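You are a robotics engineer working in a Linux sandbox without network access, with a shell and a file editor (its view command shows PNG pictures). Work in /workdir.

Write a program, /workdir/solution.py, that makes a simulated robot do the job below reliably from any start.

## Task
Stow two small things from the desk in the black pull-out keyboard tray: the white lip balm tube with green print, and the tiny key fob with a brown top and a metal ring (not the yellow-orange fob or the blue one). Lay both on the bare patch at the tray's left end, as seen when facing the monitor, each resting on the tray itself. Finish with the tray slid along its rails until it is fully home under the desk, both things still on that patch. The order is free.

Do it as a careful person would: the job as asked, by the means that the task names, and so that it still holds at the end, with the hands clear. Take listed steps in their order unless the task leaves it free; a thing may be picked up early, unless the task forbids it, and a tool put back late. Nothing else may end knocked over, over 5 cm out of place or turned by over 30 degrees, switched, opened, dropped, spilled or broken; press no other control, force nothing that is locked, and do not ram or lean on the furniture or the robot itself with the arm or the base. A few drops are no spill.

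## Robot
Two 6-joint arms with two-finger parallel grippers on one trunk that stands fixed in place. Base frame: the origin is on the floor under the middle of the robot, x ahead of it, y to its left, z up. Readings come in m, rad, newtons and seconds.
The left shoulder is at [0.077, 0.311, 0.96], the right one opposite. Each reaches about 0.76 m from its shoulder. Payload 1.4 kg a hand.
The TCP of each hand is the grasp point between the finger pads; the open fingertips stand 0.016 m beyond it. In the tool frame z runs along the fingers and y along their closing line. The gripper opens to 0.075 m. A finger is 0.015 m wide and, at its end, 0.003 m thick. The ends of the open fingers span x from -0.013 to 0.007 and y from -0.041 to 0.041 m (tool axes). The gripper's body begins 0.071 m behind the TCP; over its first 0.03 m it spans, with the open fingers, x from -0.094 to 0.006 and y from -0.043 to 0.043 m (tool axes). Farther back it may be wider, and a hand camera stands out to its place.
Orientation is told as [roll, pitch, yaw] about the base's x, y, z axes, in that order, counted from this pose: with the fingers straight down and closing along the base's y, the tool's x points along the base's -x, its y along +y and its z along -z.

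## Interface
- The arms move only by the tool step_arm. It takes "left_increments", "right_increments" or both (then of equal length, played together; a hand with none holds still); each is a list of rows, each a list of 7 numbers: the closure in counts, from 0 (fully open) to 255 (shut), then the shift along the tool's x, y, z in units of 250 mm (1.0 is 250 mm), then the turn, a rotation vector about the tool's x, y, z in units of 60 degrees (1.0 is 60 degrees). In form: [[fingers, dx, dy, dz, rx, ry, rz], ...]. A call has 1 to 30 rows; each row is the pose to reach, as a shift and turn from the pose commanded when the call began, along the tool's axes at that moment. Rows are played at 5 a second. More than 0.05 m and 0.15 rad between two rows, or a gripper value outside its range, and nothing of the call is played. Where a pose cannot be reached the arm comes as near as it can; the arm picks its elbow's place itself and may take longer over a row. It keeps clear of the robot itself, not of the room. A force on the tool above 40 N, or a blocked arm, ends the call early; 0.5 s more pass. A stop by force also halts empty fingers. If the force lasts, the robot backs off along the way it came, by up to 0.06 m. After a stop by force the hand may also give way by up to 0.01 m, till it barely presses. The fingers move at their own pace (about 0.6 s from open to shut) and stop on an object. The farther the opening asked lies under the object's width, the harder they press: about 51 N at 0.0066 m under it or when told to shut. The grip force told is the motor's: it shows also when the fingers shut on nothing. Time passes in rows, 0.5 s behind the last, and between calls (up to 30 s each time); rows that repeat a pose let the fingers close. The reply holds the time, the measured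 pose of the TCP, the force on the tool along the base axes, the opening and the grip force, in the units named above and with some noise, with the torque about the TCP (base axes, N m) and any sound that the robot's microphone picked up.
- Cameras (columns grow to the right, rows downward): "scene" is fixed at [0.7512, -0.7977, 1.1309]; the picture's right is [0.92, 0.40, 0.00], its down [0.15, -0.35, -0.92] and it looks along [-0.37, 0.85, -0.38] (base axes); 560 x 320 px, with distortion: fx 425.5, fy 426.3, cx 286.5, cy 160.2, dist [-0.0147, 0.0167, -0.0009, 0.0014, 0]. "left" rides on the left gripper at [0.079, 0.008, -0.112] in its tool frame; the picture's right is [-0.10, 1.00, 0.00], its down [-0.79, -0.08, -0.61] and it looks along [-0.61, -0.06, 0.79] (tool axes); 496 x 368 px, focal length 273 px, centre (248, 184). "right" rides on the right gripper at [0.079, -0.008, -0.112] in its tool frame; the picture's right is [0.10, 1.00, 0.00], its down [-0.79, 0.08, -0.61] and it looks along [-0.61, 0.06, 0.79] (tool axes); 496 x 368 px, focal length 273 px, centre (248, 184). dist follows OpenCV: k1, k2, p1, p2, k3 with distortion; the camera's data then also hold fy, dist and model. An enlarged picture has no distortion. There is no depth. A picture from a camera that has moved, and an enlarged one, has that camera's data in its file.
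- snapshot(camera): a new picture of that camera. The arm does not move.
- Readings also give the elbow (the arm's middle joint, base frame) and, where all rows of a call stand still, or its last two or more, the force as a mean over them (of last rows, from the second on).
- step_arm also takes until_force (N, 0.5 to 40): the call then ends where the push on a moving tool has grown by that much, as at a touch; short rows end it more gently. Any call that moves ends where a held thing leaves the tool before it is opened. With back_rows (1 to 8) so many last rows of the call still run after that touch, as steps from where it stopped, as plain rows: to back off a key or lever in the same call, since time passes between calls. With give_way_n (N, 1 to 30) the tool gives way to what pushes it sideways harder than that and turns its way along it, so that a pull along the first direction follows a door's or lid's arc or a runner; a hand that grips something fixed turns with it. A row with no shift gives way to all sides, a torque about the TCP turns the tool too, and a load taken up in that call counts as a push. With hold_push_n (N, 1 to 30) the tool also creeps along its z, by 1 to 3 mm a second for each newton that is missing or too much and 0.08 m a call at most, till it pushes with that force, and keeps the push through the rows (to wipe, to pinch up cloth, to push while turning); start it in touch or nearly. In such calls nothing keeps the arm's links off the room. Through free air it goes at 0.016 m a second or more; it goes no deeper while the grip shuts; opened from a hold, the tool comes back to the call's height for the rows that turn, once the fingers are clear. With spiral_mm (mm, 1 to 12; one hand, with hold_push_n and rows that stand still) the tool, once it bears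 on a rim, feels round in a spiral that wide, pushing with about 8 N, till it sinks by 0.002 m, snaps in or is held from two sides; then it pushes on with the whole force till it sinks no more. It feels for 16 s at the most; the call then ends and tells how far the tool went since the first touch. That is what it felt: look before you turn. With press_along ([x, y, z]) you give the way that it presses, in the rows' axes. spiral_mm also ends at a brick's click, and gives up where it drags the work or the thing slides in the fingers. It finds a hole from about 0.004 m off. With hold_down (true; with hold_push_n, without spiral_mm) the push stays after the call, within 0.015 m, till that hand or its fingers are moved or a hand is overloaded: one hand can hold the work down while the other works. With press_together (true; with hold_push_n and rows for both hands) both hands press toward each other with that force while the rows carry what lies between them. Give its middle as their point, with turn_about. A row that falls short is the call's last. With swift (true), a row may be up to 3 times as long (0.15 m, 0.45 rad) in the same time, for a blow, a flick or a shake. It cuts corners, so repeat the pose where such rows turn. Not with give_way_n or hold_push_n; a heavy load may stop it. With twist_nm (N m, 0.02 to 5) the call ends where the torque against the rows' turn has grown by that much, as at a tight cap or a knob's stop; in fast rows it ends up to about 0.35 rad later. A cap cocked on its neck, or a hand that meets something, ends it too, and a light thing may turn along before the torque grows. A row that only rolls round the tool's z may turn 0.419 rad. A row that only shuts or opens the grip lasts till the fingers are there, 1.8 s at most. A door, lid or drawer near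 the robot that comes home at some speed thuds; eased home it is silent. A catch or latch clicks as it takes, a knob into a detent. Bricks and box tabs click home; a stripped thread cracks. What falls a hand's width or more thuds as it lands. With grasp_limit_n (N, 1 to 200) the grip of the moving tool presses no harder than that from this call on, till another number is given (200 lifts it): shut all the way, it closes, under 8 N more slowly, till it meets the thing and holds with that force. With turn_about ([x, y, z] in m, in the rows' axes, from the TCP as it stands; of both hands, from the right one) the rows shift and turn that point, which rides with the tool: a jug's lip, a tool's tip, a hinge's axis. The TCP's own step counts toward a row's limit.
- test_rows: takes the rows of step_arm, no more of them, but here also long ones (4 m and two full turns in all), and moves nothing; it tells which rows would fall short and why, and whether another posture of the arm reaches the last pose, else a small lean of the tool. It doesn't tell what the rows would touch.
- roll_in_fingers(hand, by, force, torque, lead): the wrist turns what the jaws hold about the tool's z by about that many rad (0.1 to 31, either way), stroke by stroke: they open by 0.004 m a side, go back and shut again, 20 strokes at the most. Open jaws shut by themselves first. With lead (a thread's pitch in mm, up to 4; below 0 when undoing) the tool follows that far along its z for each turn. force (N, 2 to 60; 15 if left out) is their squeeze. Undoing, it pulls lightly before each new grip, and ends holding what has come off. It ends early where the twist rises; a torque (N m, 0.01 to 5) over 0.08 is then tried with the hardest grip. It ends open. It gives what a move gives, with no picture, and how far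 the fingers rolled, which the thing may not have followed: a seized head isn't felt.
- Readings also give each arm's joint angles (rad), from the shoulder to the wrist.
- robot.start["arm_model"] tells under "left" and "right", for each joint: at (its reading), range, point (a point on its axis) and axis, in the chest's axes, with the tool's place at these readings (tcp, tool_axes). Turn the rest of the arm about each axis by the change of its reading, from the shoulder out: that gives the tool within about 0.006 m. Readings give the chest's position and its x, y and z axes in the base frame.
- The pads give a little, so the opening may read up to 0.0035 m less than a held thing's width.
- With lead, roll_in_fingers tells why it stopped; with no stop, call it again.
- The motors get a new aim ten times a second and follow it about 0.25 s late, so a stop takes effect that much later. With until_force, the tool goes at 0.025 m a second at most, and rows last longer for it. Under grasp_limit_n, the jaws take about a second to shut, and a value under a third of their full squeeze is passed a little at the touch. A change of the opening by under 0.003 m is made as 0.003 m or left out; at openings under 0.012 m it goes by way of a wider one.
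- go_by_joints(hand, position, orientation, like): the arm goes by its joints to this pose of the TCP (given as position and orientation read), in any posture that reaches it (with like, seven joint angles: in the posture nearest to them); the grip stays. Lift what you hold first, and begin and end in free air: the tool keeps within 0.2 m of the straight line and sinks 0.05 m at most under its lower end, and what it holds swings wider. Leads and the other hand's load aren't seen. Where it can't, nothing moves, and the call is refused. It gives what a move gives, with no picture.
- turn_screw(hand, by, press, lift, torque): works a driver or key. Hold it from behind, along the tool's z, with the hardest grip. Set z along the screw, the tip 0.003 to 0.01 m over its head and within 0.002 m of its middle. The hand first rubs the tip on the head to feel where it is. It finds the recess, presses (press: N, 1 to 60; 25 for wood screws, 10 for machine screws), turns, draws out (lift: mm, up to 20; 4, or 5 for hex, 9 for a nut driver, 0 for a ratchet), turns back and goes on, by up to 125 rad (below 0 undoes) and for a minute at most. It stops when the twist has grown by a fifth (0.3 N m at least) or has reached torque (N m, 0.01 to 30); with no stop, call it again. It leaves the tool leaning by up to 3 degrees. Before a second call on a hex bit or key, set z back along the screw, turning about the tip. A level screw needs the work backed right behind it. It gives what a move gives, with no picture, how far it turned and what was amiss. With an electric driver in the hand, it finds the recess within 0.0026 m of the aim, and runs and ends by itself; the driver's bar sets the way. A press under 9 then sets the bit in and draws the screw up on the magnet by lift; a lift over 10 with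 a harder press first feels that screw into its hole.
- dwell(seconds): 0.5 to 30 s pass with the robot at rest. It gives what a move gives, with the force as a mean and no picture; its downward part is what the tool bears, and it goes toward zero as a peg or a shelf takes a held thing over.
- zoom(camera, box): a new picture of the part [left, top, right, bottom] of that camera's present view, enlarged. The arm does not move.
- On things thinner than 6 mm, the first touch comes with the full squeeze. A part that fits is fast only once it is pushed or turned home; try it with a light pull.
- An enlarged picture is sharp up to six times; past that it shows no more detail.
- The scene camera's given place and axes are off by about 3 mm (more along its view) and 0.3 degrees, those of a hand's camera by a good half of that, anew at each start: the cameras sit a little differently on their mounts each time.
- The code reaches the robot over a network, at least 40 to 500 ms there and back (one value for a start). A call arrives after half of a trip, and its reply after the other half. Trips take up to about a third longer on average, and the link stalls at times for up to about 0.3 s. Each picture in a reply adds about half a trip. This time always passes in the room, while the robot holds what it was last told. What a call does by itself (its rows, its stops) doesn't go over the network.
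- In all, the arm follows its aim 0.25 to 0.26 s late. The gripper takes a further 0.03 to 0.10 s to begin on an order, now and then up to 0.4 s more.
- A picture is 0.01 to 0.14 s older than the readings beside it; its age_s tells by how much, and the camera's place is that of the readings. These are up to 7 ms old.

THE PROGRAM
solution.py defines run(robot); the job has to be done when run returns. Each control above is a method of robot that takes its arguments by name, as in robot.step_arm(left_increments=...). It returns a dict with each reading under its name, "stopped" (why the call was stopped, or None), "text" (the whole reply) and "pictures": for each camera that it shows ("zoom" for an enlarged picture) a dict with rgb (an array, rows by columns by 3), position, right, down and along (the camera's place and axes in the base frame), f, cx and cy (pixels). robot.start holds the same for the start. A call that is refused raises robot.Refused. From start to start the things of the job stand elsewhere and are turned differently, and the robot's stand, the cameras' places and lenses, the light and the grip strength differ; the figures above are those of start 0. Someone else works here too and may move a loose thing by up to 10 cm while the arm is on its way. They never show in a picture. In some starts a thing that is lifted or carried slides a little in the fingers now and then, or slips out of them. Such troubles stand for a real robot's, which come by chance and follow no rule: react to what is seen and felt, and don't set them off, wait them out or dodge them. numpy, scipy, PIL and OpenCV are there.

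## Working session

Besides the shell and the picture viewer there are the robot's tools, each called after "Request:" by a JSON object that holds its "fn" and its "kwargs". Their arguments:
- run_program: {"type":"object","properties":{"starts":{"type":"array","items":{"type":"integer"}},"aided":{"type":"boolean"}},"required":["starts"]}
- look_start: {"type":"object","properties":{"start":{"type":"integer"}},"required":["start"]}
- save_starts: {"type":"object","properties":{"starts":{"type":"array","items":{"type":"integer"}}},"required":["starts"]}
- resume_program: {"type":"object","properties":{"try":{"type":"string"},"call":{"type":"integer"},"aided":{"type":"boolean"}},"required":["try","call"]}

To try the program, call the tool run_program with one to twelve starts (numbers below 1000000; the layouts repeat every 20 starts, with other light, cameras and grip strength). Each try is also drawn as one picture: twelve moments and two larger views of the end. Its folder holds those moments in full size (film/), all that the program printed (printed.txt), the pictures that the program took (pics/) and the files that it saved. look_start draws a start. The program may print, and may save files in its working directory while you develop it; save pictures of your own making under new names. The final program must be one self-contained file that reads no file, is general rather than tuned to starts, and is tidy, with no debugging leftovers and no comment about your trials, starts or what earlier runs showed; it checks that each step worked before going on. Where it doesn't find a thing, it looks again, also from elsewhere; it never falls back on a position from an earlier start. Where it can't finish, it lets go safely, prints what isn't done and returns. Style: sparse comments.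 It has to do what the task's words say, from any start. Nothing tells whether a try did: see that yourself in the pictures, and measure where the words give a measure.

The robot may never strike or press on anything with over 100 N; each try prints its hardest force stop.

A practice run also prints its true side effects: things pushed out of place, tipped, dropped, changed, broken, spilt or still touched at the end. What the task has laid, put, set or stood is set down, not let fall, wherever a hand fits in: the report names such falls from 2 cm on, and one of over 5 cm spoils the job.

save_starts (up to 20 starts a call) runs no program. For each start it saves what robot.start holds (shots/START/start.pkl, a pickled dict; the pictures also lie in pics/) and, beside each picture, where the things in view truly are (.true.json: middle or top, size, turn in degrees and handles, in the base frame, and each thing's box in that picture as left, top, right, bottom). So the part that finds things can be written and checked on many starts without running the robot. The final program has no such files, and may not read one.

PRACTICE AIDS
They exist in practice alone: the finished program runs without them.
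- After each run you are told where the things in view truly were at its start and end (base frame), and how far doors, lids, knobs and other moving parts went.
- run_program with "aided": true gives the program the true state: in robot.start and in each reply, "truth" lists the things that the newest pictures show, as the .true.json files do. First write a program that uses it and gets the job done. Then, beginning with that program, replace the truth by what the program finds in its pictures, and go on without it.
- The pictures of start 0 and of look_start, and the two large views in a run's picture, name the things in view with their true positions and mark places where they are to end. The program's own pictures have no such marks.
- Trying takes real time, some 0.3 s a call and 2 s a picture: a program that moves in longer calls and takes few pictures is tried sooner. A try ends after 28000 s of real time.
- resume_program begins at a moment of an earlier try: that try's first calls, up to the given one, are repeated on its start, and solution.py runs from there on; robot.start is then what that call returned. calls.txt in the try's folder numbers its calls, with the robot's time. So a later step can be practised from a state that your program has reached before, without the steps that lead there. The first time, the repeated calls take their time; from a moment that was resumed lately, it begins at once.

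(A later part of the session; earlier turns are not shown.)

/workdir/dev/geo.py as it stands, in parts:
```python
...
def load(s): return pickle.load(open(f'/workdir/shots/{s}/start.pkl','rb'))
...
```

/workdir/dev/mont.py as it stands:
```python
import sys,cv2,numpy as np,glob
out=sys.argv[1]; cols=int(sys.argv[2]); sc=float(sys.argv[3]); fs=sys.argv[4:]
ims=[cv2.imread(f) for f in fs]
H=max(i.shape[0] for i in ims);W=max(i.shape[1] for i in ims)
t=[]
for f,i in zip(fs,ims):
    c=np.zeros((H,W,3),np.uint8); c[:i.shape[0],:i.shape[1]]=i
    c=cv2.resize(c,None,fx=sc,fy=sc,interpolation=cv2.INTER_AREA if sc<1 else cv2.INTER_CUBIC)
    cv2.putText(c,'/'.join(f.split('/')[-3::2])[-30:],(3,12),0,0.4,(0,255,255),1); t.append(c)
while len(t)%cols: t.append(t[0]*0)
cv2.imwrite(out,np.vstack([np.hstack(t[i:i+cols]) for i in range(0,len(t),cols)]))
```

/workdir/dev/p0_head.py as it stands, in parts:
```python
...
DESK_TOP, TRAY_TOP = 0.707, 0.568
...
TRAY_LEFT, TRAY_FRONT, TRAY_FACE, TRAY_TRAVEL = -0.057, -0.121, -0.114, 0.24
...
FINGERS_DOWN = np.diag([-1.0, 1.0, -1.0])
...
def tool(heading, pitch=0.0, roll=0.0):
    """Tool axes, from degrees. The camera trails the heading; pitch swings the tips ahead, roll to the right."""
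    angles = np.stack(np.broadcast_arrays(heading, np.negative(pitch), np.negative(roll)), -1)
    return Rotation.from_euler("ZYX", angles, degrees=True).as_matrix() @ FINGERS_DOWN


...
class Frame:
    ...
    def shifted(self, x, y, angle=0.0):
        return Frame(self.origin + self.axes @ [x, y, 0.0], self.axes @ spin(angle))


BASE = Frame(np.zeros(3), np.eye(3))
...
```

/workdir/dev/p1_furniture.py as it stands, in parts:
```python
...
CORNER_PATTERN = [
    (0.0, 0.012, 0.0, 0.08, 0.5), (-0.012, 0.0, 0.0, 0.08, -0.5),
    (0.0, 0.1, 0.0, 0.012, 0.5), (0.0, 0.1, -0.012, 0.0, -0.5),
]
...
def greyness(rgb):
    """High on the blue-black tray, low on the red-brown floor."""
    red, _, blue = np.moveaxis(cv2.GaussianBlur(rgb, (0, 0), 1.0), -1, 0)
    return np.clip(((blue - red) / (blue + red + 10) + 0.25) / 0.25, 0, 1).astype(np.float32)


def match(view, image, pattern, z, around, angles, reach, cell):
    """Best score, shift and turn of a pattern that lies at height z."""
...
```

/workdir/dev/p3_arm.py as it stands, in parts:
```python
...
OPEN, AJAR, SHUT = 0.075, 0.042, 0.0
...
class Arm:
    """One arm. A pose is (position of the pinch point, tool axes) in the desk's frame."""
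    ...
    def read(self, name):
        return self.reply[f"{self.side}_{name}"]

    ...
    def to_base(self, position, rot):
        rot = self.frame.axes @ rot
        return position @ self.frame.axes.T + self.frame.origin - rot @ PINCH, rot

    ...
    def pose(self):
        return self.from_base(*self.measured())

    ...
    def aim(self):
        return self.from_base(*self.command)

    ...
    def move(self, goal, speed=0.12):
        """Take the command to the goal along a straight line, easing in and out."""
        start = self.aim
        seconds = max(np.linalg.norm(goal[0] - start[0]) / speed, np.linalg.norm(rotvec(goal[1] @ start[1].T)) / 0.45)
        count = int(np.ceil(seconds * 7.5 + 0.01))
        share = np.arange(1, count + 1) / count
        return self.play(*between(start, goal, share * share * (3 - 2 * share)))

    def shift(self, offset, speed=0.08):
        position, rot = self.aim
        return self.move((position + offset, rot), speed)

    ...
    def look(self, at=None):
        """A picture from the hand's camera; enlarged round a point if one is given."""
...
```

```bash
cd /workdir/dev; cat > e4.py <<'E'

def run(robot):
    np.set_printoptions(precision=3, suppress=True, linewidth=200)
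    F = BASE.shifted(0.487, -0.048, -np.pi / 4)
    def meas(r): return np.array(r["left_position"]), Rotation.from_euler("xyz", r["left_orientation"]).as_matrix() @ FINGERS_DOWN
    arm = Arm.__new__(Arm); arm.robot, arm.side, arm.frame, arm.reply, arm.opening = robot, "left", F, robot.start, OPEN
    arm.command = arm.to_base(np.array([-0.024, -0.112, 0.635]), tool(90.5, 5))
    def shot(tag):
        v = arm.look()
        m = match(v, greyness(v.rgb), CORNER_PATTERN, TRAY_TOP, (TRAY_LEFT, TRAY_FRONT), np.radians(np.arange(-14, 15)), 0.12, 0.001)
        print(tag, "corner", np.round(m[1:3], 3), "ang", round(np.degrees(m[3])), "sc", round(m[0], 2), arm.pose[0], np.round(arm.read("joint angles"), 2), np.round(arm.force))
    shot("first")
    arm.reply = robot.dwell(seconds=3); shot("after 3 s")
    for d in [(0.02, 0, 0), (-0.02, 0, 0), (0, 0, 0.02), (0, 0, -0.02), (-0.03, 0, 0), (0.03, 0, 0)]:
        arm.shift(np.array(d)); shot(str(d))
    p = arm.aim[0]
    for roll in (5, 10, 5, 0, -5, -10, -5, 0):
        arm.move((p + [-0.02, 0, 0.02], tool(90, 5, roll))); shot(f"roll {roll}")
E
cat p0_head.py p1_furniture.py p2_things.py p3_arm.py e4.py > ../solution.py
```

```text
(no output)
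```

Request:
{"fn": "resume_program", "kwargs": {"try": "007_start16", "call": 2, "aided": true}}

```text
start 16: the program ran to its end; ended at 40 s after 31 calls; force stops 2, the hardest at 40 N; side effects: none; picture: runs/008_start16/film.png
truly, at the start (base frame, m): lip balm middle [0.467, 0.169, 0.715], turned -45.0 degrees; keyboard tray top [0.487, -0.048, 0.568], turned -45.0 degrees; brown key fob middle [0.411, 0.405, 0.712], turned -153.0 degrees; keyboard tray middle [0.714, -0.213, 0.558], slid to 0.24 (shut 0.0, open 0.24); lip balm cap middle [0.448, 0.15, 0.715], turned -45.0 degrees; brown key fob's button middle [0.405, 0.39, 0.72], slid to -0.0 (shut 0.0, open 0.004); microphone boom swivel middle [0.514, 0.512, 0.977], turned to -0.0 degrees (shut 0.0, open 60.0); microphone boom wing knob middle [0.494, 0.532, 0.979], turned to 0.0 degrees (shut 0.0, open 90.0); microphone boom middle [0.542, 0.527, 1.003], turned to -0.0 degrees (shut 0.0, open 35.0); left ctrl key middle [0.497, -0.146, 0.593], slid to -0.0 (shut 0.0, open 0.004); left clamp knob middle [0.513, 0.091, 0.637], turned to 0.0 degrees (shut 0.0, open 90.0); left shift key middle [0.517, -0.14, 0.594], slid to -0.0 (shut 0.0, open 0.004); caps lock key middle [0.527, -0.123, 0.595], slid to -0.0 (shut 0.0, open 0.004); system key middle [0.514, -0.163, 0.593], slid to -0.0 (shut 0.0, open 0.004); Tab key middle [0.539, -0.108, 0.597], slid to -0.0 (shut 0.0, open 0.004); tick key middle [0.549, -0.091, 0.598], slid to -0.0 (shut 0.0, open 0.004)
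truly, at the end (base frame, m): keyboard tray top [0.487, -0.048, 0.568], turned -45.0 degrees; brown key fob middle [0.411, 0.405, 0.712], turned -153.0 degrees; keyboard tray middle [0.714, -0.213, 0.558], slid to 0.24 (shut 0.0, open 0.24); left clamp knob middle [0.513, 0.091, 0.637], turned to 0.0 degrees (shut 0.0, open 90.0); left ctrl key middle [0.497, -0.146, 0.593], slid to -0.0 (shut 0.0, open 0.004); caps lock key middle [0.527, -0.123, 0.595], slid to -0.0 (shut 0.0, open 0.004); left shift key middle [0.517, -0.14, 0.594], slid to -0.0 (shut 0.0, open 0.004); Tab key middle [0.539, -0.108, 0.597], slid to -0.0 (shut 0.0, open 0.004); tick key middle [0.549, -0.091, 0.598], slid to -0.0 (shut 0.0, open 0.004); system key middle [0.514, -0.163, 0.593], slid to -0.0 (shut 0.0, open 0.004); escape key middle [0.567, -0.074, 0.6], slid to -0.0 (shut 0.0, open 0.004); 1 key middle [0.563, -0.105, 0.598], slid to -0.0 (shut 0.0, open 0.004); A key middle [0.546, -0.142, 0.595], slid to -0.0 (shut 0.0, open 0.004); Q key middle [0.556, -0.125, 0.597], slid to -0.0 (shut 0.0, open 0.004); Z key middle [0.539, -0.162, 0.594], slid to -0.0 (shut 0.0, open 0.004); left Alt key middle [0.53, -0.18, 0.593], slid to -0.0 (shut 0.0, open 0.004)
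truly, parts that move: keyboard tray slides from 0 (shut) to 240 (open) mm: 240 at the start, 240 to 240 on the way, 240 at the end; brown key fob's button slides from 0 (shut) to 4 (open) mm: -0 at the start, -0 to -0 on the way, -0 at the end; microphone boom swivel turns from 0 (shut) to 60 (open) degrees: -0 at the start, -0 to -0 on the way, -0 at the end; microphone boom wing knob turns from 0 (shut) to 90 (open) degrees: 0 at the start, 0 to 0 on the way, 0 at the end; microphone boom turns from 0 (shut) to 35 (open) degrees: -0 at the start, -0 to -0 on the way, -0 at the end; left ctrl key slides from 0 (shut) to 4 (open) mm: -0 at the start, -0 to -0 on the way, -0 at the end; left clamp knob turns from 0 (shut) to 90 (open) degrees: 0 at the start, 0 to 0 on the way, 0 at the end; left shift key slides from 0 (shut) to 4 (open) mm: -0 at the start, -0 to -0 on the way, -0 at the end
first corner [ 0.044 -0.139] ang 5 sc 0.91 [-0.015 -0.111  0.644] [0.84 1.56 0.   0.51 1.05 1.66 1.63] [-5.  1.  1.]
after 3 s corner [-0.028 -0.151] ang 2 sc 0.93 [-0.061 -0.11   0.612] [0.84 1.58 0.   0.6  1.08 1.65 1.63] [-6.  1. -1.]
(0.02, 0, 0) corner [-0.024 -0.152] ang 6 sc 0.69 [-0.079 -0.109  0.604] [0.84 1.61 0.   0.59 1.13 1.65 1.63] [-4.  1.  0.]
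(-0.02, 0, 0) corner [-0.077 -0.156] ang 2 sc 0.83 [-0.1   -0.109  0.601] [0.84 1.49 0.   0.88 0.98 1.65 1.63] [11. -0. -6.]
(0, 0, 0.02) corner [-0.041 -0.151] ang 4 sc 0.83 [-0.093 -0.109  0.624] [0.84 1.41 0.   0.93 0.98 1.65 1.63] [ 8. -0. -4.]
(0, 0, -0.02) corner [-0.04  -0.152] ang 4 sc 0.83 [-0.089 -0.11   0.615] [0.84 1.44 0.   0.9  0.96 1.65 1.63] [-6.  1.  4.]
(-0.03, 0, 0) corner [-0.044 -0.148] ang 3 sc 0.6 [-0.12  -0.11   0.606] [0.84 1.35 0.   1.16 0.8  1.65 1.63] [ 8. -0. -4.]
(0.03, 0, 0) corner [-0.039 -0.151] ang 5 sc 0.79 [-0.094 -0.11   0.609] [0.84 1.45 0.   0.92 0.95 1.65 1.63] [-12.  -0.   5.]
roll 5 corner [-0.043 -0.148] ang 3 sc 0.92 [-0.115 -0.108  0.623] [0.85 1.12 0.   1.62 0.31 1.67 1.63] [ 6.  0. -5.]
roll 10 corner [-0.035 -0.146] ang 3 sc 0.92 [-0.117 -0.108  0.622] [0.85 1.08 0.   1.74 0.14 1.67 1.62] [ 4. -1. -3.]
roll 5 corner [-0.036 -0.15 ] ang 3 sc 0.93 [-0.108 -0.109  0.635] [0.85 1.08 0.   1.64 0.3  1.67 1.62] [-6.  1.  4.]
roll 0 corner [-0.037 -0.15 ] ang 4 sc 0.9 [-0.11  -0.11   0.633] [0.85 1.14 0.   1.5  0.48 1.66 1.63] [-7.  1.  4.]
roll -5 corner [-0.039 -0.15 ] ang 4 sc 0.83 [-0.11  -0.11   0.633] [0.84 1.2  0.   1.35 0.65 1.66 1.63] [-8.  1.  4.]
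roll -10 corner [-0.04  -0.149] ang 3 sc 0.77 [-0.108 -0.108  0.633] [0.84 1.28 0.   1.17 0.83 1.65 1.63] [-6.  1.  2.]
roll -5 corner [-0.039 -0.148] ang 4 sc 0.72 [-0.119 -0.108  0.621] [0.84 1.23 0.   1.34 0.66 1.66 1.64] [ 1. -0. -3.]
roll 0 corner [-0.037 -0.147] ang 4 sc 0.78 [-0.116 -0.108  0.623] [0.84 1.17 0.   1.48 0.49 1.66 1.63] [ 4. -1. -3.]
```

View /workdir/runs/008_start16/film.png

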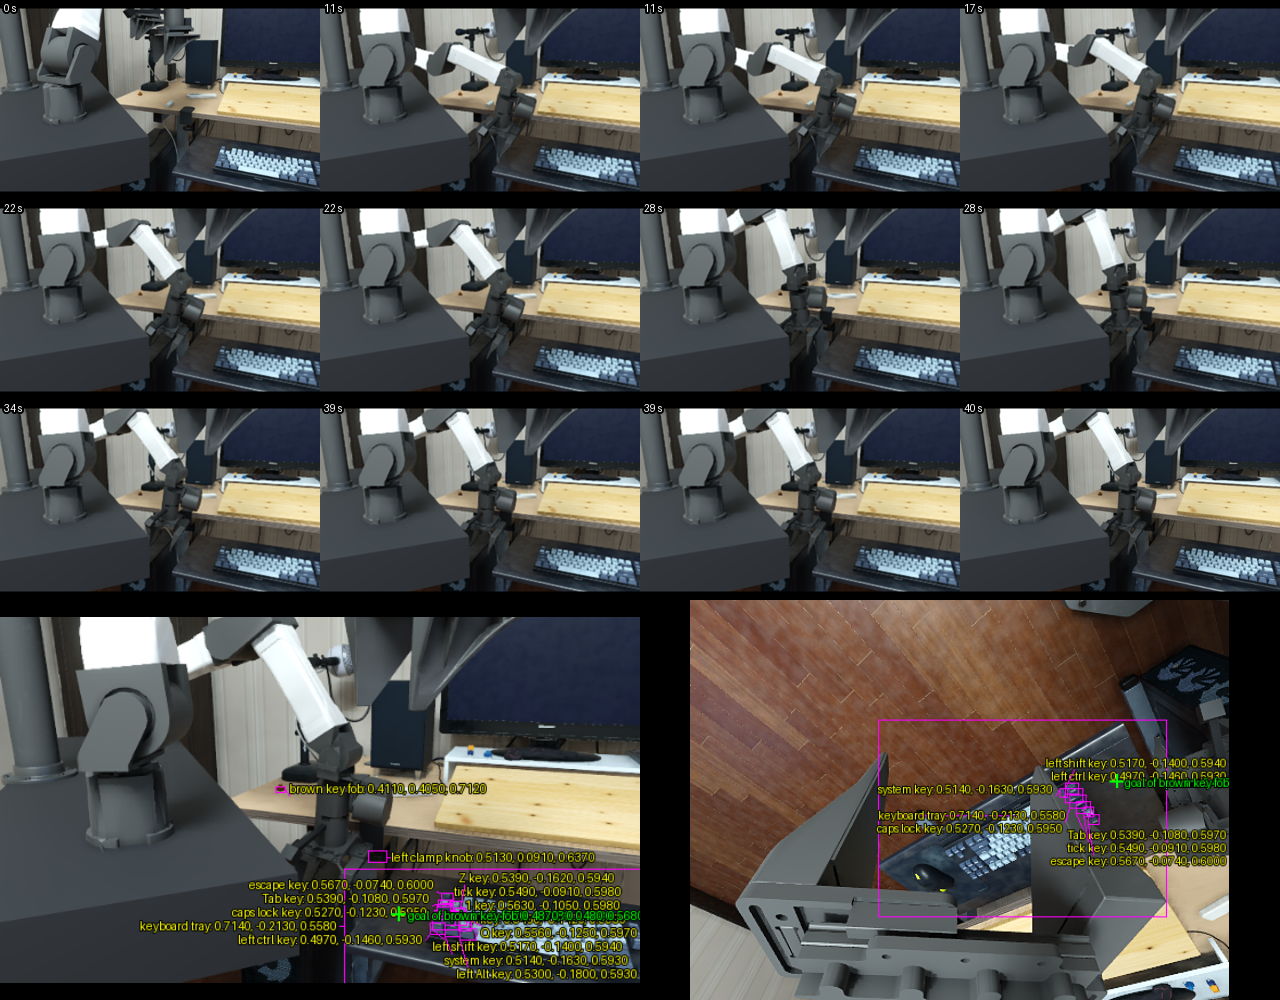

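```bash
cd /workdir; cat runs/008_start16/calls.txt | head -14; ls runs/008_start16 runs/008_start16/film; python - <<'E'
import pickle
L=pickle.load(open('/workdir/runs/007_start16/log.pkl','rb'))
print(L[2][2]['text']); print(L[3][2]['text']); print(L[4][2]['text'])
import numpy as np
print(np.round(L[2][1]['left_increments'],3)[-6:])
E
```

```text
1 4.8 s step_arm
2 10.7 s step_arm
3 11.0 s snapshot
4 13.4 s dwell
5 13.7 s snapshot
6 15.1 s step_arm
7 15.3 s snapshot
8 16.8 s step_arm
9 17.0 s snapshot
10 18.5 s step_arm
11 18.8 s snapshot
12 20.4 s step_arm
13 20.6 s snapshot
14 22.4 s step_arm
runs/008_start16:
calls.txt
film
film.png
pics
printed.txt
solution.py

runs/008_start16/film:
00_0s.png
01_11s.png
02_11s.png
03_17s.png
04_22s.png
05_22s.png
06_28s.png
07_28s.png
08_34s.png
09_39s.png
10_39s.png
11_40s.png
clock: 10.7
left_position: [0.3965, -0.1169, 0.6541]
left_orientation: [-0.025, -0.082, 0.796]
left_force: [-3.1, 3.1, 0.6]
left_moment: [-0.09, -0.05, -0.08]
left_gripper_width: 0.075
left_finger_force: 0.1
left_joint angles: [0.836, 1.56, 0.0, 0.513, 1.049, 1.655, 1.63]
left_elbow: [0.25, 0.089, 0.9629]
right_position: [0.2488, -0.4006, 0.9803]
right_orientation: [-0.007, 0.003, 0.0]
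right_force: [-1.5, 1.6, -0.5]
right_moment: [-0.06, -0.04, -0.04]
right_gripper_width: 0.075
right_finger_force: 0.1
right_joint angles: [-0.403, -0.072, 0.0, 1.894, 1.318, 1.58, -0.403]
right_elbow: [0.0609, -0.3001, 1.223]
left joints allow a turn about the tool's z of: [0.0, -0.349]
chest position: [0.0001, 0.0001, 0.96]
chest axes: [[1.0, 0.0, 0.0], [0.0, 1.0, 0.0], [0.0, 0.0, 1.0]]
taken
clock: 12.7
left_position: [0.3602, -0.1152, 0.6788]
left_orientation: [0.037, -0.087, 0.789]
left_force: [2.8, -4.0, -1.2]
left_moment: [0.03, 0.04, -0.07]
left_gripper_width: 0.075
left_finger_force: 0.0
left_joint angles: [0.887, 1.398, 0.0, 0.75, 1.04, 1.655, 1.681]
left_elbow: [0.237, 0.0831, 1.0048]
right_position: [0.2488, -0.4006, 0.9803]
right_orientation: [-0.007, 0.002, 0.0]
right_force: [-0.7, 0.0, -1.4]
right_moment: [-0.07, -0.05, -0.04]
right_gripper_width: 0.075
right_finger_force: 0.0
right_joint angles: [-0.403, -0.072, 0.0, 1.894, 1.318, 1.58, -0.403]
right_elbow: [0.0609, -0.3001, 1.223]
left joints allow a turn about the tool's z of: [0.349, -0.349]
chest position: [0.0001, 0.0001, 0.96]
chest axes: [[1.0, 0.0, 0.0], [0.0, 1.0, 0.0], [0.0, 0.0, 1.0]]
[[ 0.    -0.183 -1.182  1.246 -0.028 -0.059 -0.677]
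 [ 0.    -0.191 -1.229  1.295 -0.029 -0.061 -0.704]
 [ 0.    -0.197 -1.267  1.335 -0.03  -0.063 -0.726]
 [ 0.    -0.201 -1.296  1.365 -0.031 -0.064 -0.742]
 [ 0.    -0.204 -1.313  1.384 -0.031 -0.065 -0.752]
 [ 0.    -0.205 -1.32   1.39  -0.031 -0.065 -0.756]]
```

```bash
cd /workdir; ls runs/008_start16/pics | grep png | head -8; python dev/mont.py v/m.png 3 0.9 $(ls runs/008_start16/pics/*left.png | head -5) runs/008_start16/film/01_11s.png
```

```text
004_left.png
006_left.png
008_left.png
011_left.png
013_left.png
015_left.png
018_left.png
020_left.png
```

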